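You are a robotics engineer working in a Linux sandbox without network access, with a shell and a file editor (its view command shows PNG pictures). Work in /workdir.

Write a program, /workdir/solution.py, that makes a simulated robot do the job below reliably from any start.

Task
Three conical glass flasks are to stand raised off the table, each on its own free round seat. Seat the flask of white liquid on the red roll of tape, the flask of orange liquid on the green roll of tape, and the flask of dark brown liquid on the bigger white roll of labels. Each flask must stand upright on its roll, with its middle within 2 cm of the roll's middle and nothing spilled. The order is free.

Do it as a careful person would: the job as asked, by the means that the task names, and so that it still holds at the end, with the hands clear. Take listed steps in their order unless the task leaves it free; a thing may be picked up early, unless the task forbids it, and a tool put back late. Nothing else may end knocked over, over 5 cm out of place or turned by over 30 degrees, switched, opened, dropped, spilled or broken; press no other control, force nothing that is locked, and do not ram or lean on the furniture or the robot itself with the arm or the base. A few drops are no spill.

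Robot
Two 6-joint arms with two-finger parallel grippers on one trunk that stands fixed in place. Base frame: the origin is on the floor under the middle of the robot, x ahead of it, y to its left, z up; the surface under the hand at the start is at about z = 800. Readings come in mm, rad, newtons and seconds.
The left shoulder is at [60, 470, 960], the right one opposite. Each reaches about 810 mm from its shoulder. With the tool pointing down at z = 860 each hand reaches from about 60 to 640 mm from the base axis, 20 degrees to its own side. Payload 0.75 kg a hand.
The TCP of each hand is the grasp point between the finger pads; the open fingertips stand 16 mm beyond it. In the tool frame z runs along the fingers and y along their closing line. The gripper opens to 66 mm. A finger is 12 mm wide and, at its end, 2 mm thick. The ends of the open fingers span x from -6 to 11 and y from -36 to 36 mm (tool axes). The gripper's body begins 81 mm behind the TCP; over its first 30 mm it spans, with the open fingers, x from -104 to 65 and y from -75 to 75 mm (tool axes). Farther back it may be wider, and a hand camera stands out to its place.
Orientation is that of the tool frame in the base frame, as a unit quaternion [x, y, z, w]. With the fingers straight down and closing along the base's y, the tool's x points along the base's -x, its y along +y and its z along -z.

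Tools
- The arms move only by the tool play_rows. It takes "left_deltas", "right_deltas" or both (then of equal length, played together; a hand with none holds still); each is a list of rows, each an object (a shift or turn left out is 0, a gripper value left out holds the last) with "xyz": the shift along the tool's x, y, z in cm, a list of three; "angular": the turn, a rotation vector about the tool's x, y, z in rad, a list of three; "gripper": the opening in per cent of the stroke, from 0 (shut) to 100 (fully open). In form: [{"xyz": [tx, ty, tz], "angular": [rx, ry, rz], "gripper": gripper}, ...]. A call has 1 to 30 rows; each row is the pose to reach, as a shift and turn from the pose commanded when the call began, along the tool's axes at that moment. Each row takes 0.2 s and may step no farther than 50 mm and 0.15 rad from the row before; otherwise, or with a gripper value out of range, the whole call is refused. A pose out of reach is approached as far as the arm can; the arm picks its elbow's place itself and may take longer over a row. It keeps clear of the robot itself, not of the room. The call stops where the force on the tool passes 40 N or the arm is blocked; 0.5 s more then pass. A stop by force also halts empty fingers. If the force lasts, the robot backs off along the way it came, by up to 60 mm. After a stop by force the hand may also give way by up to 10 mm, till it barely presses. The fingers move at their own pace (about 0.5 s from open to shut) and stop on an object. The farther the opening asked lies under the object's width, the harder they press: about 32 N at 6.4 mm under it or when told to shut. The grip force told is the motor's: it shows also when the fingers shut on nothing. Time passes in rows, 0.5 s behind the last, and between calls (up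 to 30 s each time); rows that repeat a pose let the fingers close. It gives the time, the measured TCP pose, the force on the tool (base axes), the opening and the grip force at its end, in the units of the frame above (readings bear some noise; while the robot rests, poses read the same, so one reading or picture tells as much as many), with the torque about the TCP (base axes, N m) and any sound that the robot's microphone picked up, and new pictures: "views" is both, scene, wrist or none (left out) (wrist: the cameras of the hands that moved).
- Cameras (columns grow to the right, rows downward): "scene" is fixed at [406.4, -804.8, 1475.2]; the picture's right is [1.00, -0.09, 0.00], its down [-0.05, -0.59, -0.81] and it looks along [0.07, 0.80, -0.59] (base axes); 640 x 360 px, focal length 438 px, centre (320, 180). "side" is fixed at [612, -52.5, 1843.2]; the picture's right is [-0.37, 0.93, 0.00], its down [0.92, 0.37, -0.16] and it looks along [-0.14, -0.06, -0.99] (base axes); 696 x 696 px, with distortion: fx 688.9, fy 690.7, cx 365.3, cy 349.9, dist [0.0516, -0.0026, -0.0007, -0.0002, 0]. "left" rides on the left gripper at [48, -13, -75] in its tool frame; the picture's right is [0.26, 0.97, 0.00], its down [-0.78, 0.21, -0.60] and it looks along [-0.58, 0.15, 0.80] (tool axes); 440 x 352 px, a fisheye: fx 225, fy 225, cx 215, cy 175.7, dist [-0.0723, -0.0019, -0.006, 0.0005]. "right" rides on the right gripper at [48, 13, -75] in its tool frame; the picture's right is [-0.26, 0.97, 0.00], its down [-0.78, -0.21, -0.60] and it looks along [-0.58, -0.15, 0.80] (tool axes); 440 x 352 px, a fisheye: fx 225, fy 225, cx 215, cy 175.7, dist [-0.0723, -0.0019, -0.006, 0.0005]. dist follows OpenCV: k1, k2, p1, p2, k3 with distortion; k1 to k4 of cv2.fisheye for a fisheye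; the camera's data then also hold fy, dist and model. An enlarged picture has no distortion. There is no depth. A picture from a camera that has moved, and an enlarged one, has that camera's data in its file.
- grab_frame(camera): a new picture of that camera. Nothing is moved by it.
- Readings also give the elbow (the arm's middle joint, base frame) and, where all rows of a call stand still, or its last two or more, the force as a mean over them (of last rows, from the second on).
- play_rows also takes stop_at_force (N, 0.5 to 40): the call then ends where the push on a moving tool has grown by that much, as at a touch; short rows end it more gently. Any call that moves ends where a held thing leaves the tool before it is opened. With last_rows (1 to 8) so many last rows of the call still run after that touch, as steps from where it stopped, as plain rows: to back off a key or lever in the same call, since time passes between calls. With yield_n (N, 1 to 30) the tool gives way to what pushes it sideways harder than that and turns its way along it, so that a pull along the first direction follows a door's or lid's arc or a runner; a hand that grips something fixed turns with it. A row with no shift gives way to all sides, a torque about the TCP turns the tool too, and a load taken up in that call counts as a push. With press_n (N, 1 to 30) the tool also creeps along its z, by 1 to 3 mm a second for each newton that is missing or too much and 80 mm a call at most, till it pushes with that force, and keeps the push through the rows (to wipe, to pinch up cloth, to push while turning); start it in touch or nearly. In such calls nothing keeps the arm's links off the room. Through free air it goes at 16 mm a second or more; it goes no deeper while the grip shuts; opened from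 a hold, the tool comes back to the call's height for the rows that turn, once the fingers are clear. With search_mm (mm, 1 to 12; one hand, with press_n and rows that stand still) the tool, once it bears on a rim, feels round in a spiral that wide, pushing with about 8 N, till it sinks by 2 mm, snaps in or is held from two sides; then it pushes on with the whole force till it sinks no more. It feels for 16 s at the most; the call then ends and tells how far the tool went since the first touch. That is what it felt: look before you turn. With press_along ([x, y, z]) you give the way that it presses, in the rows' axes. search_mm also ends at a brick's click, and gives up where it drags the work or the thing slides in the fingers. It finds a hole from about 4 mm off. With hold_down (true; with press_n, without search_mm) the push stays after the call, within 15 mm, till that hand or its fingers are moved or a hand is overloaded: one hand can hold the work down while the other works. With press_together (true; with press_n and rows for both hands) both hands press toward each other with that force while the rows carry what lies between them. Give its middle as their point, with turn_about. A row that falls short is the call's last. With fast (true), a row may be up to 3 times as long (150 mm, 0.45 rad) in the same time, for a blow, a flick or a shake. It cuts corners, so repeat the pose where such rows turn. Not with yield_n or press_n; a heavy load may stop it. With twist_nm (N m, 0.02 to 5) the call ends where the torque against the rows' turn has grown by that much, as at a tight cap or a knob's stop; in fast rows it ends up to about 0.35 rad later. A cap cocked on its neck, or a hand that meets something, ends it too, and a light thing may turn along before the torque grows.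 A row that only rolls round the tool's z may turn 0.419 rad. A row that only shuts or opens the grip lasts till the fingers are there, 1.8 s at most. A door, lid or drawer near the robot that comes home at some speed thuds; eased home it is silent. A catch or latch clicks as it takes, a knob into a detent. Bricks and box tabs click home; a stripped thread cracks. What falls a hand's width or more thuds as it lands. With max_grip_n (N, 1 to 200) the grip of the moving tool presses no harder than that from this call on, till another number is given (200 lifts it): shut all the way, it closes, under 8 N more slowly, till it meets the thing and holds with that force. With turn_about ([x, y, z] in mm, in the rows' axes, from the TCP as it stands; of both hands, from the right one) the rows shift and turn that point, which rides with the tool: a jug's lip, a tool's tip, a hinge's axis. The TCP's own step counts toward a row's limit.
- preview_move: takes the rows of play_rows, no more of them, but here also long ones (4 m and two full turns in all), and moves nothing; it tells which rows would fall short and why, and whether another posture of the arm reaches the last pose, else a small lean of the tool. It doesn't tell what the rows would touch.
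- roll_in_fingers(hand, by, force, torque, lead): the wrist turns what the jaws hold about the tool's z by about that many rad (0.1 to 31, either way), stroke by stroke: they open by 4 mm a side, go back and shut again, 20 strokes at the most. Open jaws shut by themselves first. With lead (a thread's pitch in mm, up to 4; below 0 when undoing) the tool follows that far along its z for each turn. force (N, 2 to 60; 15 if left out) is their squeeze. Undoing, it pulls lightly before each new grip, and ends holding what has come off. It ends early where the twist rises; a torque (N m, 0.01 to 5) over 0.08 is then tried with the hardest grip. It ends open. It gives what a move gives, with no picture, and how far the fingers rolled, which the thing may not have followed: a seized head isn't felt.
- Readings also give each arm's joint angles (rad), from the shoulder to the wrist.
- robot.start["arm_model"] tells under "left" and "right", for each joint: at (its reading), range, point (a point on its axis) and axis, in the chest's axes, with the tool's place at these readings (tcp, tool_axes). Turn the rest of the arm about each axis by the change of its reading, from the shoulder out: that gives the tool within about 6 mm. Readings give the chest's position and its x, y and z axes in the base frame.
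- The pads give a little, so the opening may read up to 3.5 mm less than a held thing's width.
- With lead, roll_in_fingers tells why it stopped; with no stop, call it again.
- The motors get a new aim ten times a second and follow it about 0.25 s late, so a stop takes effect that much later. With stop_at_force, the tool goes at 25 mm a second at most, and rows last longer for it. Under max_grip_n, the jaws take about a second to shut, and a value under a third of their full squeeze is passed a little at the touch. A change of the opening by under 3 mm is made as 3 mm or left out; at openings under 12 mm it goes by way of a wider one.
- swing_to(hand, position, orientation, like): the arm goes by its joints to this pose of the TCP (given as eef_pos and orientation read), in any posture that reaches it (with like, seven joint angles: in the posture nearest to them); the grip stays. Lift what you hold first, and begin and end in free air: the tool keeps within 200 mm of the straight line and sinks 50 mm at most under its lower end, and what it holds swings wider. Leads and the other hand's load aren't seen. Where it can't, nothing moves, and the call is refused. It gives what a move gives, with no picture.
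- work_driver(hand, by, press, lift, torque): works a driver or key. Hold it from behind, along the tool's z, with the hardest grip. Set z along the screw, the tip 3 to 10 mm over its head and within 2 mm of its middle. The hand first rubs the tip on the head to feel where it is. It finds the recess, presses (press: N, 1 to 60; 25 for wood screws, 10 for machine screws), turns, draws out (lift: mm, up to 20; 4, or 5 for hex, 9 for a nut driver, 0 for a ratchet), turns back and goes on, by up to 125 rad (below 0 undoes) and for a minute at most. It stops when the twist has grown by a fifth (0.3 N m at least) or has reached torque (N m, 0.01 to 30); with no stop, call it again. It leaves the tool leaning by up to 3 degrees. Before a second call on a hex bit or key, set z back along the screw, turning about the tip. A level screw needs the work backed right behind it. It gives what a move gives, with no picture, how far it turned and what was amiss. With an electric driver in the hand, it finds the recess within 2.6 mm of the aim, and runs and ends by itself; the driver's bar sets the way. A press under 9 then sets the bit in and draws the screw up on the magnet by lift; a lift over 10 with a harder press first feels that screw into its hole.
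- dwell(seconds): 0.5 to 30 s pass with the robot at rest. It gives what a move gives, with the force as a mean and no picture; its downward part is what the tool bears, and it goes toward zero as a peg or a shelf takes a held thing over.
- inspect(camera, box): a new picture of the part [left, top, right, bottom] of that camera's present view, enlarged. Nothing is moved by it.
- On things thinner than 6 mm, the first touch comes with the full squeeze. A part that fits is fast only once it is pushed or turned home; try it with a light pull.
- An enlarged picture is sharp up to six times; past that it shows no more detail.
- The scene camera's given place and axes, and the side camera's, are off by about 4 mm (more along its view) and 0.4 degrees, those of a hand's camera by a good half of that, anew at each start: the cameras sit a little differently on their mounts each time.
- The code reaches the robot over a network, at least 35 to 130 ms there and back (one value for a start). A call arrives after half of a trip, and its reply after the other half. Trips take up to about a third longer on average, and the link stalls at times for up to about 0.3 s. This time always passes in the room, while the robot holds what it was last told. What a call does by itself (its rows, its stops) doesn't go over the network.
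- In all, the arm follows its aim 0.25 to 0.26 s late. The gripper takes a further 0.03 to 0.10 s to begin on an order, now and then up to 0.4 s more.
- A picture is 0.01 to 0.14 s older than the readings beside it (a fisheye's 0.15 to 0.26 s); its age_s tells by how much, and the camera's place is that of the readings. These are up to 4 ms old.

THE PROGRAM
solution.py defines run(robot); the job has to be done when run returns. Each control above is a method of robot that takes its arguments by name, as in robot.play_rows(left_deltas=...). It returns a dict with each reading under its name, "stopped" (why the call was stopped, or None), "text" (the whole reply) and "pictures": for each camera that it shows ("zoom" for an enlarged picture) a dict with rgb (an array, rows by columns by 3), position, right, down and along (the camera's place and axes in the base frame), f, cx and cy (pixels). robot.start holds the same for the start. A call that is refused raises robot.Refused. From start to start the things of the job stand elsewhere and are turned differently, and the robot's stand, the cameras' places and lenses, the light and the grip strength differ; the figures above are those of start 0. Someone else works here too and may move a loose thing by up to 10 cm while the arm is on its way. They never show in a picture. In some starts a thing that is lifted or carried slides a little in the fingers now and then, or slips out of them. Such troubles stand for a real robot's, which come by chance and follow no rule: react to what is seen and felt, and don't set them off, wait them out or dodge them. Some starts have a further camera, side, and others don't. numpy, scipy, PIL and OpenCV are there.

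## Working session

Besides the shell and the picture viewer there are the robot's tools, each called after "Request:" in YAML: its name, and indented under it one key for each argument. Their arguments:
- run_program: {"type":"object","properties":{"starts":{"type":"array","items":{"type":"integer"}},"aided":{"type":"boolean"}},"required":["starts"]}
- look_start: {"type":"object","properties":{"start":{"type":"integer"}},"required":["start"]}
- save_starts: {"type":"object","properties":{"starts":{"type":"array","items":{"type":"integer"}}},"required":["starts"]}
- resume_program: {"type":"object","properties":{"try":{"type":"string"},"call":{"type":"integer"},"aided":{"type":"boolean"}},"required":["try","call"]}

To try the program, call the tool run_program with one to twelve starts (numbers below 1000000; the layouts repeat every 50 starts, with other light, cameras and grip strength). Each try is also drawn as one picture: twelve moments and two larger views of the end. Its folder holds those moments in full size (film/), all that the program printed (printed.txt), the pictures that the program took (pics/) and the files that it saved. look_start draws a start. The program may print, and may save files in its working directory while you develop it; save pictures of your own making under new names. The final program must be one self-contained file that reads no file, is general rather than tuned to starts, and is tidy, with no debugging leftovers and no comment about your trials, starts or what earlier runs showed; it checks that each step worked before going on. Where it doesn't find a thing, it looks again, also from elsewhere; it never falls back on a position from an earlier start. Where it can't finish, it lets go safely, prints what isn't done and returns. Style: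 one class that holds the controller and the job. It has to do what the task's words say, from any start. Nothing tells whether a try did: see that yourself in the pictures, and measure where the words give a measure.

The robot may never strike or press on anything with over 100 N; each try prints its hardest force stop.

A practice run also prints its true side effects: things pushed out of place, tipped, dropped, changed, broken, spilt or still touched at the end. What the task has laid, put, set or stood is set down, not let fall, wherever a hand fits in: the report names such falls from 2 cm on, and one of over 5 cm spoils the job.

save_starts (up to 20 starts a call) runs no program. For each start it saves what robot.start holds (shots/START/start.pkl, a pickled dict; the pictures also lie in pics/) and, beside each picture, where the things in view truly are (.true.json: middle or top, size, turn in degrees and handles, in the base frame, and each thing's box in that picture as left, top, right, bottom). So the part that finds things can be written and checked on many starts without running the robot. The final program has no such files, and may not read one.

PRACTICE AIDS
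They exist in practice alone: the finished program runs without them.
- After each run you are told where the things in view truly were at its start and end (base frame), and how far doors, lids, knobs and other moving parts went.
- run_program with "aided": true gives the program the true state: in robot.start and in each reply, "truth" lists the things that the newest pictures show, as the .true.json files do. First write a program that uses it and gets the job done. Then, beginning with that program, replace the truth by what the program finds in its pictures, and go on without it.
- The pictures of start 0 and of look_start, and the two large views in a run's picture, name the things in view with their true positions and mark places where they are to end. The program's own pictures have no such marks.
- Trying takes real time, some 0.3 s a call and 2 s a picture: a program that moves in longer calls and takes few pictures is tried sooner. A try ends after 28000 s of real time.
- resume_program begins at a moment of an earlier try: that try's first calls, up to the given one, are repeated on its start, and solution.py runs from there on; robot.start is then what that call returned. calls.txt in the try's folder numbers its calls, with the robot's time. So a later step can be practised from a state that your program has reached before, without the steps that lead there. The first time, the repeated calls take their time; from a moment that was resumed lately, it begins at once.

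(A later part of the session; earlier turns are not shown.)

```bash
cd /workdir && ls -la . src runs && cat src/a_head.py src/b_geom.py
```

```text
.:
total 112
drwxr-xr-x  8 agent agent  4096 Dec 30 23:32 .
drwxr-xr-x 22 root  root   4096 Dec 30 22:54 ..
-rw-r--r--  1 agent agent  2080 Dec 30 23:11 base.py
-rw-r--r--  1 agent agent  3691 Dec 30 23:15 calib.py
-rw-r--r--  1 agent agent  1694 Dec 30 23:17 calib2.py
-rw-r--r--  1 agent agent  1403 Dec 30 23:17 cstat.py
-rw-r--r--  1 agent agent   623 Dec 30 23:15 data.py
-rw-r--r--  1 agent agent   655 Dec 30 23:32 fric.py
-rw-r--r--  1 agent agent  1123 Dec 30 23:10 kin.py
-rw-r--r--  1 agent agent   565 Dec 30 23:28 lib.py
-rw-r--r--  1 agent agent   286 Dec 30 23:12 m2.py
-rw-r--r--  1 agent agent   841 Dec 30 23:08 mont.py
drwxr-xr-x  2 agent agent  4096 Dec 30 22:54 pics
drwxr-xr-x  6 agent agent  4096 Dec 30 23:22 runs
drwxr-xr-x 62 agent agent  4096 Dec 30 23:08 shots
-rw-r--r--  1 agent agent   617 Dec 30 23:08 show.py
-rw-r--r--  1 agent agent 18037 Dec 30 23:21 solution.py
drwxr-xr-x  2 agent agent  4096 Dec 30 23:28 src
drwxr-xr-x  3 agent agent  4096 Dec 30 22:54 start0
-rw-r--r--  1 agent agent   673 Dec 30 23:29 test_fix.py
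-rw-r--r--  1 agent agent  2037 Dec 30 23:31 test_hand.py
-rw-r--r--  1 agent agent  1615 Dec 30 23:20 test_plan0.py
drwxr-xr-x  2 agent agent  4096 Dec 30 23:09 tmp
-rw-r--r--  1 agent agent   853 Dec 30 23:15 vis0.py

runs:
total 24
drwxr-xr-x 6 agent agent 4096 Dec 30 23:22 .
drwxr-xr-x 8 agent agent 4096 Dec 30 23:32 ..
drwxr-xr-x 4 agent agent 4096 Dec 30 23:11 004_start2
drwxr-xr-x 4 agent agent 4096 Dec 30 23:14 005_start2
drwxr-xr-x 4 agent agent 4096 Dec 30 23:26 006_start0
drwxr-xr-x 4 agent agent 4096 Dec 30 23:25 006_start5

src:
total 48
drwxr-xr-x 2 agent agent  4096 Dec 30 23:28 .
drwxr-xr-x 8 agent agent  4096 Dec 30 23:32 ..
-rw-r--r-- 1 agent agent  1626 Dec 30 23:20 a_head.py
-rw-r--r-- 1 agent agent 11246 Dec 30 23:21 aided.py
-rw-r--r-- 1 agent agent  5165 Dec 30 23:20 b_geom.py
-rw-r--r-- 1 agent agent 13470 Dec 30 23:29 c_vis.py
"""Seat three conical flasks on their rolls.

Each flask is taken by the neck from the side, with the hand camera on top. The fixed
cameras map the table, and the hand camera ties the soft arm to that map.
Lengths are in mm, angles in rad, and a thing's place is the middle of its foot.
"""
import itertools

import cv2
import numpy as np
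from scipy.optimize import least_squares
from scipy.spatial.transform import Rotation

SEAT_OF = {"white": "red", "orange": "green", "dark": "label"}
TITLE = {"white": "flask of white liquid", "orange": "flask of orange liquid",
         "dark": "flask of dark brown liquid", "red": "red tape", "green": "green tape",
         "label": "label roll"}
OUTWARD = {"left": 1.0, "right": -1.0}
UP = np.array([0.0, 0.0, 1.0])
TABLE_Z = 800.0

# Bodies as stacks of cylinders: radius, bottom, top.
FLASK_BODY = [(42, 0, 25), (38, 25, 50), (32, 50, 75), (26, 75, 100), (20, 100, 145)]
BODY = {"white": FLASK_BODY, "orange": FLASK_BODY, "dark": FLASK_BODY,
        "red": [(31, 0, 19)], "green": [(31, 0, 19)], "label": [(40, 0, 40)]}
HEIGHT = {name: body[-1][2] for name, body in BODY.items()}

# The open hand as balls in the tool frame: x, y, z, radius.
HAND_BALLS = np.array(
    [(2, side * y, z, r) for side in (1, -1)
     for y, z, r in ((35, 8, 9), (40, -20, 13), (48, -52, 20))]
    + [(0, y, -98, 28) for y in (-52, -26, 0, 26, 52)]
    + [(50, 0, -82, 24), (-50, 0, -102, 28), (-80, 0, -102, 33),
       (0, 0, -145, 38), (0, 0, -200, 40)], float)
FOREARM_RADIUS = 35.0

GRIP_HEIGHT = 128.0
STANDOFF = 100.0
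TRANSIT_Z = 1100.0
CARRY_LIFT = 28.0
PITCHES = np.radians([30, 38, 20, 10])


# ---------------------------------------------------------------- geometry

def unit(vector):
    return vector / np.linalg.norm(vector, axis=-1, keepdims=True)


def turn(rotvec):
    return Rotation.from_rotvec(rotvec).as_matrix()


def turn_between(start, end):
    """The rotation vector, in base axes, that takes one orientation to another."""
    return Rotation.from_matrix(end @ start.T).as_rotvec()


def apart(a, b):
    """Distance as seen from above."""
    return float(np.hypot(a[0] - b[0], a[1] - b[1]))


def grip_axes(heading, pitch):
    """Tool axes with the fingers pitched down, closing level, and the camera on top."""
    ahead = np.array([np.cos(heading), np.sin(heading), 0.0])
    z = ahead * np.cos(pitch) - UP * np.sin(pitch)
    x = ahead * np.sin(pitch) + UP * np.cos(pitch)
    return np.column_stack([x, np.cross(z, x), z])


def between(poses, step, angle_step):
    """Places and axes that fill a chain of poses in steps no longer than those given."""
    places, axes = [poses[0][0][None]], [poses[0][1][None]]
    for (p0, r0), (p1, r1) in zip(poses, poses[1:]):
        swing = turn_between(r0, r1)
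        count = max(np.linalg.norm(p1 - p0) / step, np.linalg.norm(swing) / angle_step, 1)
        share = np.linspace(0, 1, int(np.ceil(count)) + 1)[1:, None]
        places.append(p0 + share * (p1 - p0))
        axes.append(turn(share * swing) @ r0)
    return np.concatenate(places), np.concatenate(axes)


def read_arm(model, chest):
    """Link lengths and joint conventions out of the robot's own arm model."""
    point, axis, at = np.array(model["point"]), np.array(model["axis"]), model["at"]
    upper, fore = point[3] - point[1], point[5] - point[3]
    return {"shoulder": point[1] + chest,
            "upper": np.linalg.norm(upper),
            "fore": np.linalg.norm(fore),
            "hand": np.linalg.norm(model["tcp"] - point[5]),
            "crank": np.arctan2(np.cross(UP, upper) @ axis[1], upper[2]) - at[1],
            "sense": np.sign(axis[0][2]),
            "range": np.array(model["range"])}


def arm_postures(arm, places, axes):
    """Joint angles, elbows, wrists and the spare reach for tool poses, with the elbow up."""
    wrist = places - arm["hand"] * axes[:, :, 2]
    reach = wrist - arm["shoulder"]
    waist = np.arctan2(reach[:, 1], reach[:, 0])
    span = np.linalg.norm(reach, axis=1)
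    lean = np.arccos(reach[:, 2] / span)
    a, b = arm["upper"], arm["fore"]
    upper = lean - np.arccos(np.clip((a * a + span ** 2 - b * b) / (2 * a * span), -1, 1))
    fore = lean + np.arccos(np.clip((b * b + span ** 2 - a * a) / (2 * b * span), -1, 1))
    elbow = arm["shoulder"] + a * np.column_stack(
        [np.sin(upper) * np.cos(waist), np.sin(upper) * np.sin(waist), np.cos(upper)])
    m = Rotation.from_euler("ZY", np.column_stack([waist, fore])).inv().as_matrix() @ axes
    shoulder = upper - arm["crank"]
    joints = np.column_stack([
        arm["sense"] * waist, shoulder, np.zeros(len(span)), fore - shoulder,
        arm["sense"] * np.arctan2(m[:, 1, 2], m[:, 0, 2]),
        np.arccos(np.clip(m[:, 2, 2], -1, 1)),
        arm["sense"] * np.arctan2(m[:, 2, 1], -m[:, 2, 0])])
    return joints, elbow, wrist, a + b - span


def cylinders(places):
    """All bodies as rows of x, y, radius, bottom, top."""
    return np.array([(p[0], p[1], radius, p[2] + bottom, p[2] + top)
                     for name, p in places.items() for radius, bottom, top in BODY[name]]
                    ).reshape(-1, 5)


def least_gap(points, solids, radius=0.0, height=0.0, pad=0.0):
    """The least gap between upright cylinders on the points, grown by pad, and the solids."""
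    if not len(solids):
        return np.inf
    x, y, z = (points[..., i, None] for i in range(3))
    across = np.hypot(x - solids[:, 0], y - solids[:, 1]) - solids[:, 2] - radius
    upright = np.maximum(z - solids[:, 4], solids[:, 3] - z - height)
    gap = np.where((across > 0) & (upright > 0),
                   np.hypot(across, upright), np.maximum(across, upright))
    return float((gap.min(-1) - pad).min())


def path_room(arm, poses, solids, hang=None):
    """The least room along a path of the hand and a flask that hangs from it; -inf if the
    arm can't follow the path with its wrist well bent and its joints off their ends."""
    places, axes = between(poses, 20.0, 0.1)
    joints, elbow, wrist, spare = arm_postures(arm, places, axes)
    margin = np.minimum(joints - arm["range"][:, 0], arm["range"][:, 1] - joints)
    if (spare.min() < 6 or joints[:, 5].min() < 0.26 or np.delete(margin, 2, 1).min() < 0.2
            or np.abs(np.diff(joints, axis=0)).max(initial=0) > 0.7):
        return -np.inf
    balls = places[:, None] + HAND_BALLS[:, :3] @ axes.transpose(0, 2, 1)
    forearm = wrist[:, None] + np.linspace(0.15, 0.75, 4)[:, None] * (elbow - wrist)[:, None]
    room = min(least_gap(balls, solids, pad=HAND_BALLS[:, 3]),
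               least_gap(forearm, solids, pad=FOREARM_RADIUS))
    if hang is not None:
        for radius, bottom, top in FLASK_BODY:
            room = min(room, least_gap(places + (bottom - hang) * UP, solids, radius, top - bottom))
    return room
```

```bash
cd /workdir && cat src/c_vis.py
```

```text
# ---------------------------------------------------------------- vision

# Outlines as rings (radius, height), each with the mix of red, green and blue that
# falls off across it from the inside to the outside. None marks a thin dark line.
LIQUID = [(39.5, 2), (40.8, 6), (36.5, 16)]
TAPE = [(30.7, 0), (30.7, 19)]
OUTLINES = {
    "white": [(LIQUID, (1, 0, 0))],
    "orange": [(LIQUID, (0.6, 0, -0.6))],
    "dark": [(LIQUID, (0, -1.5, 0))],
    "red": [(TAPE, (0.7, -0.7, 0)), ([(16.8, 19)], (-0.7, 0, 0))],
    "green": [(TAPE, (0, 2, -2.5)), ([(16.8, 19)], (-0.7, 0, 0))],
    "label": [([(39.7, 0), (39.7, 40)], (1, 0, 0)), ([(13.1, 40)], (0, 0, -0.8))],
    "rim": [([(19.2, 144.5)], None), ([(16.0, 142)], None)],
}
# The coloured face of each thing: height, inner radius, outer radius.
FACE = {"white": (10, 0, 38), "orange": (10, 0, 38), "dark": (10, 0, 38),
        "red": (15, 19, 31), "green": (15, 19, 31), "label": (32, 15, 40)}
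CELL = 3.0
GRID = np.stack(np.meshgrid(np.arange(240, 960, CELL), np.arange(-720, 720, CELL),
                            [0.0], indexing="ij"), -1)[:, :, 0]


def make_view(picture):
    """A picture with its camera, and its colours as multiples of the table's colour."""
    view = {key: picture.get(key) for key in ("f", "fy", "cx", "cy", "dist", "model")}
    axes = np.column_stack([picture["right"], picture["down"], picture["along"]])
    view["axes"] = Rotation.from_matrix(axes).as_matrix()
    view["place"] = np.array(picture["position"], float)
    rgb = picture["rgb"].astype(np.float32)
    middle = GRID[(np.abs(GRID[..., 1]) < 400) & (np.abs(GRID[..., 0] - 580) < 220)]
    table = sample(rgb, project(view, middle[None, ::7] + TABLE_Z * UP))[0]
    table = table[np.isfinite(table[:, 0])]
    if len(table) < 50:
        table = rgb.reshape(-1, 3)
    table = table[table[:, 1] >= 0.6 * np.percentile(table[:, 1], 80)]
    view["colour"] = rgb / np.maximum(np.median(table, axis=0), 1).astype(np.float32)
    grey = cv2.GaussianBlur(view["colour"].mean(2), (0, 0), 0.6)
    filled = cv2.morphologyEx(grey, cv2.MORPH_CLOSE,
                              cv2.getStructuringElement(cv2.MORPH_ELLIPSE, (7, 7)))
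    view["lines"] = (filled - grey) / (filled + 0.3)
    return view


def project(view, points):
    """Pixel columns and rows of points in the base frame; NaN behind the camera."""
    x, y, z = np.moveaxis((points - view["place"]) @ view["axes"], -1, 0)
    z, k = np.where(z > 1, z, np.nan), view["dist"]
    a, b = x / z, y / z
    r2 = a * a + b * b + 1e-12
    if view["model"] == "fisheye":
        angle = np.arctan(np.sqrt(r2))
        scale = angle * np.polyval([*k[::-1], 1], angle ** 2) / np.sqrt(r2)
        a, b = a * scale, b * scale
    elif k is not None:
        scale = np.where(r2 < 2, np.polyval([k[4], k[1], k[0], 1], r2), np.nan)
        a, b = (a * scale + 2 * k[2] * a * b + k[3] * (r2 + 2 * a * a),
                b * scale + 2 * k[3] * a * b + k[2] * (r2 + 2 * b * b))
    return np.stack([view["cx"] + view["f"] * a, view["cy"] + (view["fy"] or view["f"]) * b],
                    -1) - 0.5


def sample(image, pixels):
    """The image at a two-dimensional array of pixels; NaN outside it."""
    pixels = np.nan_to_num(pixels, nan=-9.0).clip(-9, 9999).astype(np.float32)
    return cv2.remap(image, pixels, None, cv2.INTER_LINEAR,
                     borderMode=cv2.BORDER_CONSTANT, borderValue=(np.nan,) * 4)


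def ramp(value, low, high):
    return np.clip((value - low) / (high - low), 0, 1)


def likeness(name, colour):
    """How much each pixel has the colour of the named thing, from 0 to 1."""
    red, green, blue = np.moveaxis(np.log(colour + 0.02), -1, 0)
    warm, yellow = red - green, green - blue
    if name == "red":
        return ramp(warm - yellow, 0.45, 0.75) * ramp(red, -0.4, -0.1)
    if name == "orange":
        return ramp(yellow, 0.2, 0.35) * ramp(warm, 0.1, 0.25) * ramp(red, 0.0, 0.15)
    if name == "green":
        return ramp(yellow - warm, 0.15, 0.35)
    if name == "dark":
        return ramp(-np.maximum(red, green), 0.15, 0.5)
    seen = np.nan_to_num(red, nan=0.0)
    level = cv2.medianBlur(np.uint8(np.clip(128 + 100 * seen, 98, 255)), 51) / 100 - 1.28
    headroom = np.clip(np.percentile(seen, 99.9) - level, 0.1, 0.5)
    return ramp((red - level) / headroom, 0.3, 0.7) * ramp(-yellow, -0.25, -0.1)


def ring_mean(image, inner, outer):
    steps = np.arange(-int(outer / CELL), int(outer / CELL) + 1) * CELL
    radius = np.hypot(steps[:, None], steps)
    kernel = ((radius >= inner) & (radius <= outer)).astype(np.float32)
    return cv2.filter2D(image, -1, kernel / kernel.sum(), borderType=cv2.BORDER_CONSTANT)


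def candidates(view, name, level, near=None, within=np.inf):
    """Places on that level where a patch has the thing's colour and size, best first."""
    height, inner, outer = FACE[name]
    colour = sample(view["colour"], project(view, GRID + (level + height) * UP))
    like = np.nan_to_num(likeness(name, colour)).astype(np.float32)
    score = ring_mean(like, inner + 2 * bool(inner), outer - 3)
    score -= ring_mean(like, outer + 8, outer + 22)
    if name == "white":
        score *= ramp(ring_mean(like, 0, 16), 0.6, 0.9)
    if near is not None:
        score[np.linalg.norm(GRID[..., :2] - near[:2], axis=-1) > within] = 0
    found = []
    while len(found) < 6 and score.max() > 0.3:
        cell = np.unravel_index(score.argmax(), score.shape)
        found.append((GRID[cell] + level * UP, score[cell]))
        score[np.linalg.norm(GRID - GRID[cell], axis=-1) < 45] = 0
    return found


def ray_frame(direction):
    along = unit(direction)
    across = unit(np.cross(along, [0.6, 0.8, 0.01]))
    return np.column_stack([across, np.cross(along, across), along])


def outline(view, foot, rings, frame, count=72):
    """Evenly spaced points on the silhouette of a stack of rings, and their outward normals."""
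    angle = np.linspace(0, 2 * np.pi, count, endpoint=False)
    circle = np.column_stack([np.cos(angle), np.sin(angle), 0 * angle])
    points = np.concatenate([foot + radius * circle + height * UP for radius, height in rings])
    local = (points - view["place"]) @ frame
    flat = np.float32(1000 * local[:, :2] / local[:, 2:])
    hull = cv2.convexHull(flat, returnPoints=False)[:, 0]
    hull = np.append(hull, hull[0])
    run = np.append(0, np.cumsum(np.linalg.norm(np.diff(flat[hull], axis=0), axis=1)))
    even = np.linspace(0, run[-1], count, endpoint=False)
    points = np.column_stack([np.interp(even, run, column) for column in points[hull].T])
    pixels = project(view, points)
    tangent = np.roll(pixels, -1, 0) - np.roll(pixels, 1, 0)
    normals = unit(tangent[:, ::-1] * [1, -1])
    return points, normals * np.sign(np.nansum(normals * (pixels - np.nanmean(pixels, axis=0))))


def edge_profiles(view, shape, foot, frame, offsets):
    """For each outline point: the edge strength at these offsets along its normal, and
    how many pixels it moves outward for each mm that the thing moves along the frame."""
    strengths, slopes = [], []
    for index, (rings, mix) in enumerate(OUTLINES[shape]):
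        points, normals = outline(view, foot, rings, frame)
        pixels = project(view, points)
        slopes.append(np.column_stack([
            np.sum((project(view, points + axis) - pixels) * normals, 1) for axis in frame.T]))
        probes = pixels[:, None] + offsets[:, None] * normals[:, None]
        if mix is None:
            strengths.append(3 * sample(view["lines"], probes))
            continue
        inside = sample(view["colour"], probes - normals[:, None])
        outside = sample(view["colour"], probes + normals[:, None])
        strength = (inside - outside) @ np.array(mix, np.float32)
        if index == 0:
            beyond = sample(view["colour"], probes + 3 * normals[:, None])
            strength[(beyond[..., 1] < 0.42) & (beyond[..., 2] > beyond[..., 1])] = 0
        strengths.append(strength)
    return np.nan_to_num(np.concatenate(strengths)), np.nan_to_num(np.concatenate(slopes))


def trace(view, shape, foot, span=12.0, depth=0.12):
    """Fit a shape to the edges within span of a guess and within that share of its range.

    Gives the foot, its covariance, the line of sight and the share of the outline found.
    """
    height = np.mean([ring[1] for ring in OUTLINES[shape][0][0]])
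    sight = foot + height * UP - view["place"]
    distance, frame = np.linalg.norm(sight), ray_frame(sight)
    if distance < 50 or not frame[:, 2] @ view["axes"][:, 2] > 0.35:
        return None
    per_mm = view["f"] / distance
    size = OUTLINES[shape][0][0][0][0] * per_mm
    step = max(0.7, span * per_mm / 14)
    reach = 1.5 * span * per_mm + depth * size + 3
    offsets = np.arange(-reach, reach, 0.5)
    strength, slope = edge_profiles(view, shape, foot, frame, offsets)
    peaks = strength.max(1).reshape(len(OUTLINES[shape]), -1)
    strong = np.repeat(np.maximum(np.percentile(peaks, 60, axis=1), 0.15), peaks.shape[1])
    votes = cv2.GaussianBlur(np.clip(strength / strong[:, None], 0, 1), (0, 1), step)
    sideways = np.linspace(-span, span, 2 * int(np.ceil(span * per_mm / step)) + 1)
    ranges = distance * np.linspace(-depth, depth, 2 * int(np.ceil(depth * size / 0.7)) + 1)
    shifts = np.array(list(itertools.product(sideways, sideways, ranges)))
    columns = np.clip(np.rint(2 * (shifts @ slope.T + reach)).astype(int), 0, len(offsets) - 1)
    foot = foot + frame @ shifts[votes[np.arange(len(votes)), columns].sum(1).argmax()]

    offsets = np.arange(-2.5, 2.6, 0.25)
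    prior = np.diag([0.01, 0.01, 1 / (depth * distance) ** 2])
    for tolerance in (2.0, 1.5, 1.2):
        strength, slope = edge_profiles(view, shape, foot, frame, offsets)
        peak = strength.max(1)
        crest = np.maximum(strength - 0.7 * peak[:, None], 0)
        miss = crest @ offsets / (crest.sum(1) + 1e-9)
        weight = ramp(peak / strong, 0.15, 0.45) * ramp(-np.abs(miss), -tolerance, -tolerance / 2)
        normal = slope.T @ (weight[:, None] * slope)
        foot = foot + frame @ np.linalg.solve(normal + prior, slope.T @ (weight * miss))
    # Neighbouring edge points err alike, so a whole outline counts as a few of them.
    covariance = np.linalg.inv(normal * 20 / len(weight) + prior)
    covariance += np.diag([0.5, 0.5, 0.012 * distance]) ** 2
    return {"foot": foot, "covariance": frame @ covariance @ frame.T, "contrast": strong[0],
            "ray": unit(foot + height * UP - view["place"]),
            "support": min(part.mean() for part in np.split(weight, len(OUTLINES[shape])))}


def on_level(sighting, level):
    """Where the line of sight puts the foot if the thing stands on that level."""
    return sighting["foot"] + sighting["ray"] * (level - sighting["foot"][2]) / sighting["ray"][2]


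def find(view, name, level, near=None, within=np.inf, slack=0.07):
    """The best sighting of a thing whose size in the picture fits that level, or None."""
    best = None
    for guess, score in candidates(view, name, level, near, within):
        seen = trace(view, name, guess, depth=slack + 0.05)
        if seen is None or seen["support"] < 0.5:
            continue
        seen["place"] = on_level(seen, level)
        ranges = np.linalg.norm([seen["foot"] - view["place"], seen["place"] - view["place"]], axis=1)
        if abs(ranges[0] / ranges[1] - 1) > slack:
            continue
        if name == "white":
            roll = trace(view, "label", on_level(seen, level + 12) - 12 * UP)
            if roll is not None and roll["support"] > 0.6:
                continue
        seen["merit"] = seen["support"] + score
        if best is None or seen["merit"] > best["merit"]:
            best = seen
    return best


def skewed(view, pivot, skew):
    """The view after its camera is turned about the pivot and shifted."""
    rotation = turn(skew[:3])
    return {**view, "axes": rotation @ view["axes"],
            "place": pivot + skew[3:] + rotation @ (view["place"] - pivot)}


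def tie_to_map(pivot, sightings, places, spread):
    """The turn about the pivot and the shift that bring a camera's sightings onto the map.

    sightings are pairs of a name and a sighting. Each thing may be a little off its mapped
    place, and a few may be far off. Also gives the things' fitted places.
    """
    names = sorted({name for name, _ in sightings})
    whiten = [np.linalg.inv(np.linalg.cholesky(seen["covariance"])) for _, seen in sightings]

    def fitted(x):
        return {name: places[name] + np.append(off, 0)
                for name, off in zip(names, x[6:].reshape(-1, 2))}

    def residuals(x):
        back, feet = turn(x[:3]).T, fitted(x)
        misses = [w @ (pivot + back @ (feet[name] - pivot - x[3:6]) - seen["foot"])
                  for (name, seen), w in zip(sightings, whiten)]
        misses += list(x[6:].reshape(-1, 2) / 2.5)
        damped = [m * np.sqrt(np.log1p(m @ m / 9 + 1e-9) / (m @ m / 9 + 1e-9)) for m in misses]
        return np.concatenate([x[:6] / spread, *damped])

    starts = [np.zeros(6 + 2 * len(names))]
    for name, seen in sightings:
        starts.append(starts[0].copy())
        starts[-1][6 + 2 * names.index(name):][:2] = (seen["foot"] - places[name])[:2]
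    scale = np.append(spread, np.full(2 * len(names), 5.0))
    best = min((least_squares(residuals, x, x_scale=scale, max_nfev=40) for x in starts),
               key=lambda fit: fit.cost)
    return best.x[:6], fitted(best.x)
```

```bash
cd /workdir && cat src/aided.py; cat test_fix.py test_hand.py lib.py data.py
```

```text
import pickle
np.set_printoptions(precision=1, suppress=True, linewidth=220)
class FlaskSeater:
    def __init__(self, robot):
        self.robot = robot
        self.reading = robot.start
        chest = np.array(robot.start["chest position"])
        self.arms = {hand: read_arm(robot.start["arm_model"][hand], chest) for hand in OUTWARD}
        self.aim = {hand: self.read_pose(hand) for hand in OUTWARD}
        self.goal = dict(self.aim)
        self.places = {}
        self.log = []
        self.moves = []

    def read_pose(self, hand):
        return (np.array(self.reading[hand + "_eef_pos"]),
                Rotation.from_quat(self.reading[hand + "_orientation"]).as_matrix())

    def swing(self, hand, place, axes):
        like = arm_postures(self.arms[hand], place[None], axes[None])[0][0]
        self.reading = self.robot.swing_to(hand=hand, position=place.tolist(), like=like.tolist(),
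                                           orientation=Rotation.from_matrix(axes).as_quat().tolist())
        self.aim[hand] = self.goal[hand] = (place, axes)

    def play(self, hand, places, axes, **row_extra):
        for first in range(0, len(places), 30):
            p0, r0 = self.aim[hand]
            part = list(zip(places[first:first + 30], axes[first:first + 30]))
            rows = [{"xyz": (r0.T @ (p - p0) / 10).tolist(),
                     "angular": (r0.T @ turn_between(r0, r)).tolist(), **row_extra} for p, r in part]
            self.reading = self.robot.play_rows(**{hand + "_deltas": rows})
            self.aim[hand] = part[-1]
            self.moves.append((hand, self.aim[hand], self.reading))
            extra = [k for k in self.reading if k not in self.robot.start and k not in ('pictures', 'truth') and 'allow a turn' not in k]
            if self.reading["stopped"] or extra:
                print('   STOP', self.reading['clock'], self.reading["stopped"], [(k, self.reading[k]) for k in extra])
                self.aim[hand] = self.goal[hand] = self.read_pose(hand)
                return False
        return True

    def glide(self, hand, poses, step=20.0):
        (ap, ar), (gp, gr) = self.aim[hand], self.goal[hand]
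        places, axes = between([(gp, gr)] + poses, step, 0.08)
        self.goal[hand] = poses[-1]
        return self.play(hand, places[1:] + ap - gp, ar @ gr.T @ axes[1:])

    def settle(self, hand, tol=2.0, tag=''):
        errs = []
        for _ in range(6):
            (gp, gr), (p, r), (ap, ar) = self.goal[hand], self.read_pose(hand), self.aim[hand]
            miss, twist = gp - p, turn_between(r, gr)
            errs.append(miss.round(1).tolist())
            if np.linalg.norm(miss) < tol and np.linalg.norm(twist) < 0.02:
                break
            places, axes = between([(ap, ar), (ap + miss, turn(twist) @ ar)], 10.0, 0.05)
            self.play(hand, places[1:], axes[1:])
        print('  settle', tag, errs, np.degrees(twist), 'off', self.aim[hand][0] - gp)

    def grip(self, hand, opening):
        p, r = self.aim[hand]
        self.play(hand, [p] * 2, [r] * 2, gripper=opening)
        return self.reading[hand + "_gripper_width"]

    def park_pose(self, hand):
        side = OUTWARD[hand]
        shoulder = self.arms[hand]["shoulder"]
        return np.array([shoulder[0] + 260, shoulder[1] + side * 90, TRANSIT_Z]), grip_axes(side * 0.6, PITCHES[0])

    def look(self, hand, tag, cams=None):
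        reps = {c: self.robot.grab_frame(camera=c) for c in (cams or [hand])}
        for c, rep in reps.items():
            for t in rep['truth']:
                foot = np.array([*t['centre'][:2], t['foot_top_z'][0]]) if 'foot_top_z' in t else None
                names = {'conical flask': list(SEAT_OF), 'insulating tape': ['red', 'green'], 'label roll': ['label']}.get(t['name'])
                if not names: continue
                ref = dict(self.places)
                if self.held: ref[self.held] = self.read_pose(hand)[0] - UP * 128
                n = min(names, key=lambda n: apart(ref[n], foot))
                if n != self.held and apart(self.places[n], foot) > 5: print('   MOVED', tag, n, self.places[n], foot, 't', self.reading['clock'], 'tcp', self.read_pose(hand)[0])
                self.places[n] = foot; self.tilt[n] = t['tilt']
        self.log.append(dict(tag=tag, hand=hand, held=self.held, flask=self.current, reading={k: v for k, v in self.reading.items() if k not in ('pictures', 'truth')},
                             pictures={c: rep['pictures'][c] for c, rep in reps.items()}, places=dict(self.places), tilt=dict(self.tilt), truth={c: rep['truth'] for c, rep in reps.items()}))

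    def best_grips(self, hand, pitch, foot, solids, rise, back):
        arm, grip = self.arms[hand], foot + GRIP_HEIGHT * UP
        bearing = np.arctan2(*(grip - arm["shoulder"])[1::-1])
        found = []
        for offset in np.radians(np.arange(12, 80, 6)):
            axes = grip_axes(bearing + OUTWARD[hand] * offset, pitch)
            away = grip - back * axes[:, 2] + rise * UP
            room = path_room(arm, [(grip + rise * UP, axes), (grip, axes), (away, axes)], solids)
            found.append((min(room, 35.0) - 6 * abs(offset - 0.6), axes))
        return max(found, key=lambda f: f[0])

    def best_carry(self, hand, start, end, solids):
        arm = self.arms[hand]
        (p0, r0), (p1, r1) = start, end
        middle = turn(turn_between(r0, r1) / 2) @ r0
        across = np.cross(unit((p1 - p0) * [1, 1, 0] + 1e-6), UP)
        found = []
        for level in {p1[2] + CARRY_LIFT, TABLE_Z + HEIGHT["label"] + GRIP_HEIGHT + CARRY_LIFT}:
            a, b = np.append(p0[:2], level), np.append(p1[:2], level)
            for share, bulge in [(0.5, 0)] + list(itertools.product((0.25, 0.5, 0.75), (-120, -80, -40, 40, 80, 120))):
                path = [(a, r0), (a + share * (b - a) + bulge * across, middle), (b, r1)]
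                room = path_room(arm, path, solids, GRIP_HEIGHT)
                found.append((min(room, 25.0) - 0.04 * abs(bulge) - 0.1 * (level - p1[2] - CARRY_LIFT), path))
        return max(found, key=lambda f: f[0])

    def plan_flask(self, flask, places):
        seat = SEAT_OF[flask]
        solids = cylinders({k: v for k, v in places.items() if k != flask})
        top = places[seat] + HEIGHT[seat] * UP
        plans = []
        for hand in OUTWARD:
            pitch = PITCHES[0]
            s0, r0 = self.best_grips(hand, pitch, places[flask], solids, 0, STANDOFF)
            s1, r1 = self.best_grips(hand, pitch, top, solids, CARRY_LIFT, 50)
            if min(s0, s1) == -np.inf: continue
            s2, path = self.best_carry(hand, (places[flask] + GRIP_HEIGHT * UP, r0), (top + GRIP_HEIGHT * UP, r1), solids)
            plans.append((min(s0, s1, s2) + 0.1 * (s0 + s1 + s2), hand, r0, r1, path))
        return max(plans, key=lambda p: p[0], default=(-999,))

    def plan(self, todo):
        best = []
        cache = {}
        for order in itertools.permutations(todo):
            places, plans = dict(self.places), []
            for i, flask in enumerate(order):
                key = (flask, frozenset(order[:i]))
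                if key not in cache: cache[key] = self.plan_flask(flask, places)
                plans.append(cache[key])
                places[flask] = places[SEAT_OF[flask]] + HEIGHT[SEAT_OF[flask]] * UP
            scores = [p[0] for p in plans]
            best.append((min(scores) + 0.1 * sum(scores), order[0], plans[0]))
        return max(best, key=lambda b: b[0])[1:]

    def run(self):
        self.held = self.current = None; self.tilt = {}
        th = self.robot.start['truth']
        get = lambda n: sorted([np.array([*t['centre'][:2], 800.]) for t in th if t['name'] == n], key=lambda c: c[1])
        self.places = dict(zip(['dark', 'orange', 'white', 'green', 'red', 'label'], get('conical flask') + get('insulating tape') + get('label roll')))
        for hand in OUTWARD:
            place, axes = self.park_pose(hand)
            self.swing(hand, place + [0, -OUTWARD[hand] * 90, 30], self.read_pose(hand)[1])
            self.swing(hand, place, axes)
        fixed = ['scene', 'side']
        self.look('left', 'survey', fixed + ['left', 'right'])
        todo = list(SEAT_OF)
        while todo:
            flask, (score, hand, r0, r1, path) = self.plan(todo)
            todo.remove(flask); self.current = flask; seat = SEAT_OF[flask]
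            print(flask, hand, round(score), 'head', np.degrees([np.arctan2(r[1, 2], r[0, 2]) for r in (r0, r1)]), [p for p, r in path], 't', self.reading['clock'])
            at = lambda d: (self.places[flask] + GRIP_HEIGHT * UP - d * r0[:, 2], r0)
            self.glide(hand, [(np.append(at(100)[0][:2], TRANSIT_Z), r0)], 40)
            self.look(hand, 'high')
            self.glide(hand, [at(100)]); self.settle(hand, 4, 'd100')
            self.look(hand, 'd100', [hand, 'scene'])
            self.glide(hand, [at(45)]); self.settle(hand, 2, 'd45')
            self.look(hand, 'd45')
            self.glide(hand, [at(0)], 10); self.settle(hand, 2, 'd0')
            self.look(hand, 'd0')
            w = self.grip(hand, 0); self.held = flask
            print('  width', w, self.reading[hand + '_grip_force'])
            top = lambda: self.places[seat] + (HEIGHT[seat] + GRIP_HEIGHT) * UP
            solids = cylinders({k: v for k, v in self.places.items() if k != flask})
            s, path = self.best_carry(hand, at(0), (top(), r1), solids)
            self.glide(hand, path[:1], 10); self.settle(hand, 4, 'lift')
            self.look(hand, 'lift', [hand, 'scene'])
            print('  held', self.places[flask] - self.read_pose(hand)[0], self.tilt[flask])
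            P, R = between(path, 15, 0.08); k = max(1, int(np.sum(np.linalg.norm(P - P[-1], axis=1) > 100)))
            self.glide(hand, list(zip(P[1:k + 1], R[1:k + 1])))
            self.look(hand, 'short', [hand] + fixed)
            self.glide(hand, [(top() + CARRY_LIFT * UP, r1)], 15); self.settle(hand, 3, 'over')
            self.look(hand, 'over', [hand] + fixed)
            print('  held', self.places[flask] - self.read_pose(hand)[0], self.tilt[flask], 'w', self.reading[hand + '_gripper_width'])
            self.glide(hand, [(top() + 8 * UP, r1)], 8); self.settle(hand, 2, 'low')
            zs = [self.read_pose(hand)[0][2]]
            for k in range(12):
                self.glide(hand, [(self.goal[hand][0] - 4 * UP, r1)]); zs.append(self.read_pose(hand)[0][2])
                if len(zs) > 3 and zs[-3] - zs[-1] < 1.5: break
            print('  down', np.array(zs) - top()[2])
            self.grip(hand, 100); self.held = None
            self.goal[hand] = self.read_pose(hand)
            self.glide(hand, [(top() - 50 * r1[:, 2] + 40 * UP, r1), (top() - 90 * r1[:, 2] + 40 * UP, r1)], 12)
            self.places[flask] = top() - GRIP_HEIGHT * UP
            self.look(hand, 'back', [hand])
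            print('  result', self.places[flask] - self.places[seat], self.tilt[flask])
            self.glide(hand, [(np.append(self.goal[hand][0][:2], TRANSIT_Z + 10), r1), self.park_pose(hand)], 40)
            self.look(hand, 'parked', fixed)


def run(robot):
    s = FlaskSeater(robot)
    try:
        s.run()
    finally:
        pickle.dump((s.log, s.moves), open('log.pkl', 'wb'))
from lib import *
import sys,time
t0=time.time()
for cam in ('scene','side'):
  st={n:[] for n in BODY}
  for i in range(60):
    v=make_view(start(i)['pictures'][cam]); T=truth(i)
    for n in BODY:
        s=find(v,n,800)
        if s is None: print('  miss',cam,i,n); continue
        e=apart(s['place'],T[n])
        if e>26: print('  FALSE',cam,i,n,s['place'],s['support'],s['merit'])
        else: st[n].append((e,s['support'],s['merit']))
  for n in BODY:
        A=np.array(st[n]); np.set_printoptions(precision=2)
        print(cam,n,'err',np.percentile(A[:,0],[50,100]),'sup',np.sort(A[:,1])[[0,1,2,25]],'merit',np.sort(A[:,2])[[0,1,2,25]])
print(time.time()-t0)
from lib import *
import sys
def hand_fit(pic,tcp,places,held=None,skew=np.zeros(6)):
    v0=make_view(pic); v=skewed(v0,tcp,skew); S=[]
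    for n in places:
        if n==held or (n in SEAT_OF.values() and any(apart(places[f],places[n])<30 for f in SEAT_OF if f!=held)): continue
        s=find(v,n,places[n][2],places[n],30+0.2*np.linalg.norm(places[n]-v['place']),0.25)
        if s: S.append((n,s))
    spread=np.array([.07]*3+[10]*3)
    x,fit=tie_to_map(tcp,S,places,spread)
    v=skewed(v,tcp,x); tcp2=tcp+x[3:]
    S2=[]
    for n in places:
        if n==held: continue
        if n in fit:
            s=trace(v,n,fit[n],4,.04)
            if s and s['support']>.5: S2.append((n,s))
        if n in SEAT_OF and np.linalg.norm(places[n]+145*UP-v['place'])<260:
            s=trace(v,'rim',fit.get(n,places[n]),6,.08)
            if s: s['rim']=1
            if s and s['support']>.35: S2.append((n,s))
    y,fit=tie_to_map(tcp2,S2,places,spread)
    v=skewed(v,tcp2,y)
    tot=np.r_[Rotation.from_matrix(turn(y[:3])@turn(x[:3])).as_rotvec(),x[3:]+y[3:]]
    return v,tot,fit,S2,(tcp2,y)
if __name__=='__main__':
  L,M=pickle.load(open(sys.argv[1]+'/log.pkl','rb')); ims=[]
  for l in L[:int(sys.argv[2])]:
    h=l['hand']
    if h not in l['pictures'] or l['tag']=='survey': continue
    tcp=np.array(l['reading'][h+'_eef_pos']); R=Rotation.from_quat(l['reading'][h+'_orientation']).as_matrix()
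    v,x,fit,S,(t2,y)=hand_fit(l['pictures'][h],tcp,l['places'],l['held'])
    Rt=turn(x[:3])@R
    print(f"{l['flask']:6s} {l['tag']:5s} rot",np.degrees(x[:3]),'shift',x[3:],'neck in tool',Rt.T@(l['places'][l['flask']]+128*UP-tcp-x[3:]),' '.join(f"{n[:2]}{'^' if 'rim' in s else ''}:{s['support']:.2f}/{(t2+y[3:]+turn(y[:3])@(s['foot']-t2)-l['places'][n])@s['ray']:.0f}" for n,s in S))
    im=cv2.resize(l['pictures'][h]['rgb'][:,:,::-1],None,fx=1.5,fy=1.5,interpolation=cv2.INTER_CUBIC)
    for n,s in S: draw(im,v,'rim' if 'rim' in s else n,fit[n],S=1.5)
    ims.append(im[:400,100:600])
  cv2.imwrite('tmp/a.png',mont(ims[:8],4))
import warnings; warnings.simplefilter('ignore')
exec(open('src/a_head.py').read()+open('src/b_geom.py').read()+open('src/c_vis.py').read())
from data import *
from mont import mont
np.set_printoptions(precision=1,suppress=True,linewidth=200)
def draw(im,view,shape,foot,col=(0,0,255),S=1):
    fr=ray_frame(foot+UP*np.mean([r[1] for r in OUTLINES[shape][0][0]])-view['place'])
    for rings,mix in OUTLINES[shape]:
        q=project(view,outline(view,foot,rings,fr,36)[0])
        for p in q[np.isfinite(q[:,0])]: cv2.circle(im,tuple(np.int32((p+.5)*S)),1,col,-1)
import pickle, json, glob, numpy as np
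def truth(i):
    al={}
    for f in glob.glob(f'shots/{i}/pics/*.true.json'):
        for th in json.load(open(f))['things']: al[(th['name'],tuple(th['centre']))]=th
    fl=sorted([k[1] for k in al if k[0]=='conical flask'],key=lambda c:c[1])
    tp=sorted([k[1] for k in al if k[0]=='insulating tape'],key=lambda c:c[1])
    lb=[k[1] for k in al if k[0]=='label roll']
    d=dict(dark=fl[0],orange=fl[1],white=fl[2],green=tp[0],red=tp[1],label=lb[0])
    return {k:np.array([v[0],v[1],800.]) for k,v in d.items()}
def start(i): return pickle.load(open(f'shots/{i}/start.pkl','rb'))
```

View /workdir/start0/pics/000_scene.png

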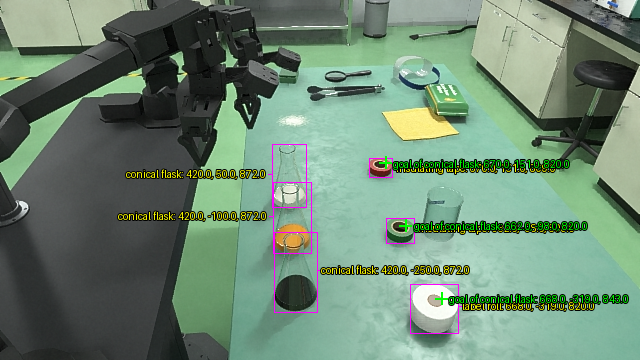

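```bash
cd /workdir && ls runs/006_start5 runs/006_start5/pics | head -80; cat runs/006_start5/printed.txt | head -80; nproc; free -g
```

```text
runs/006_start5:
calls.txt
film
film.png
log.pkl
pics
printed.txt
solution.py

runs/006_start5/pics:
000_left.json
000_left.png
000_right.json
000_right.png
000_scene.json
000_scene.png
000_side.json
000_side.png
006_scene.json
006_scene.png
007_side.json
007_side.png
008_left.json
008_left.png
009_right.json
009_right.png
011_left.json
011_left.png
014_left.json
014_left.png
015_scene.json
015_scene.png
018_left.json
018_left.png
020_left.json
020_left.png
025_left.json
025_left.png
026_scene.json
026_scene.png
028_left.json
028_left.png
029_scene.json
029_scene.png
030_side.json
030_side.png
033_left.json
033_left.png
034_scene.json
034_scene.png
035_side.json
035_side.png
045_left.json
045_left.png
048_scene.json
048_scene.png
049_side.json
049_side.png
051_left.json
051_left.png
053_left.json
053_left.png
055_scene.json
055_scene.png
058_left.json
058_left.png
060_left.json
060_left.png
065_left.json
065_left.png
066_scene.json
066_scene.png
068_left.json
068_left.png
069_scene.json
069_scene.png
070_side.json
070_side.png
074_left.json
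074_left.png
orange left 34 head [-13.4  -4.7] [array([420.,  50., 975.]), array([494. ,  41.5, 975. ]), array([568.,  33., 975.])] t 8.5
  settle d100 [[-1.2, -1.7, 0.6]] [ 0.  -0.1 -0.4] off [ 0. -0.  0.]
  settle d45 [[2.7, -3.6, 6.6], [-1.4, 0.8, 0.8]] [-0.1 -0.1 -0.2] off [ 2.7 -3.6  6.6]
  settle d0 [[1.5, 0.6, 1.0]] [-0.2 -0.3 -0.2] off [ 2.7 -3.6  6.6]
   STOP 20.5 None [('left_mean force', [-6.82, 9.73, 3.11]), ('right_mean force', [6.11, 0.45, 2.02])]
  width 31.3 26.6
  settle lift [[1.2, 0.5, 26.9], [-1.8, -1.4, 0.6]] [ 0.  -0.1  0.2] off [ 1.2  0.5 26.9]
  held [   3.2   12.6 -129.4] 2
  settle over [[-0.7, -0.5, -21.3], [-2.1, -1.3, 0.7]] [ 0.1 -0.4 -0.4] off [ 0.5 -0.   5.6]
  held [  -0.1   11.7 -132.3] 3 w 31.3
  settle low [[-3.3, -0.1, -6.3], [-1.0, -0.8, 0.0]] [ 0.1  0.2 -0.3] off [-2.8 -0.1 -0.7]
  down [8.  4.3 2.2 2.3 2.2]
   STOP 35.7 None [('left_mean force', [1.46, -3.32, 5.32]), ('right_mean force', [3.94, 0.17, 0.36])]
   MOVED back orange [568.  33. 819.] [570.  41. 819.] t 38.5 tcp [ 493.7   37.1 1007.3]
  result [ 2.  9. 19.] 0
white left 21 head [-0.9 -7.1] [array([420., 200., 996.]), array([470., 161., 996.]), array([520., 122., 996.])] t 42.5
  settle d100 [[1.0, 1.0, -2.6]] [ 0.6 -0.1 -0.4] off [-0.  0.  0.]
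  settle d45 [[4.2, -2.0, 1.3], [-0.3, 0.2, 1.0]] [-0.   0.1 -0.1] off [ 4.2 -2.   1.3]
  settle d0 [[-0.8, -0.2, 0.9]] [-0.  -0.1 -0.1] off [ 4.2 -2.   1.3]
   STOP 53.3 None [('left_mean force', [-6.58, 7.15, 3.54]), ('right_mean force', [2.69, 0.06, -0.12])]
  width 31.3 26.8
  settle lift [[1.5, 0.1, 18.0], [0.1, 1.2, 1.0]] [-0.2 -0.3  0.2] off [ 1.5  0.1 18. ]
  held [  -2.9   12.2 -129. ] 2
  settle over [[1.0, -1.2, -15.6], [-1.6, 1.7, -2.1], [-0.5, 1.1, 0.7]] [ 0.  -0.2  0.2] off [0.9 0.6 0.3]
  held [  -1.5   13.1 -130.3] 2 w 31.3
  settle low [[-1.4, 0.8, -2.2], [-0.6, -0.6, 0.4]] [ 0.1  0.3 -0.1] off [-0.5  1.4 -1.9]
  down [ 7.6  4.4 -0.3 -0.1 -0.1]
   STOP 69.3 None [('left_mean force', [-0.71, 0.04, 4.88]), ('right_mean force', [1.87, 0.36, -0.1])]
   MOVED back white [520. 122. 819.] [524. 132. 819.] t 72.1 tcp [ 446.   127.9 1015.1]
  result [ 1. 11. 19.] 0
dark left 34 head [-21.7 -13.5] [array([ 420., -100.,  996.]), array([472., -87., 996.]), array([524., -74., 996.])] t 76.0
  settle d100 [[-0.9, -0.3, -1.2]] [-0.2  0.2 -0.4] off [-0.  0.  0.]
  settle d45 [[2.8, -2.5, 6.8], [-0.5, 0.7, 2.8], [-1.1, 1.5, 1.0], [-1.2, 0.8, 2.1], [-0.6, 0.1, 3.9], [0.1, -1.0, 5.3]] [-0.6 -0.5 -0. ] off [-0.5 -0.3 21.9]
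  settle d0 [[3.0, -1.5, -16.8], [-0.4, 0.8, 0.9]] [ 0.1 -0.2  0.2] off [ 2.5 -1.8  5.1]
   STOP 92.9 None [('left_mean force', [-6.8, 15.59, 2.3]), ('right_mean force', [2.97, -1.92, 1.4])]
  width 30.6 26.9
  settle lift [[-0.5, -1.0, 36.8], [-1.2, 1.5, 0.5]] [-0.2  0.2 -0.3] off [-0.5 -1.  36.8]
  held [   1.8   11.5 -125.5] 3
  settle over [[0.0, 1.3, -33.3], [-1.5, -0.9, 7.6], [0.3, 0.1, 8.3], [0.6, 0.6, 0.7]] [-0.3 -0.1  0.3] off [-1.7 -0.5 19.4]
  held [  -1.4   10.6 -129.3] 2 w 30.6
  settle low [[0.2, 1.6, 0.5]] [-0.1 -0.3  0.1] off [-1.7 -0.5 19.4]
  down [ 7.5 -0.1 -0.2 -0.2]
   STOP 108.5 None [('left_mean force', [5.95, -11.2, -0.55]), ('right_mean force', [1.44, -0.56, 0.03])]
   MOVED back dark [524. -74. 840.] [523. -67. 840.] t 111.4 tcp [ 450.   -56.3 1044.9]
  result [-1.  7. 40.] 0
2
               total        used        free      shared  buff/cache   available
Mem:               3           0           3           0           0           3
Swap:              0           0           0
```

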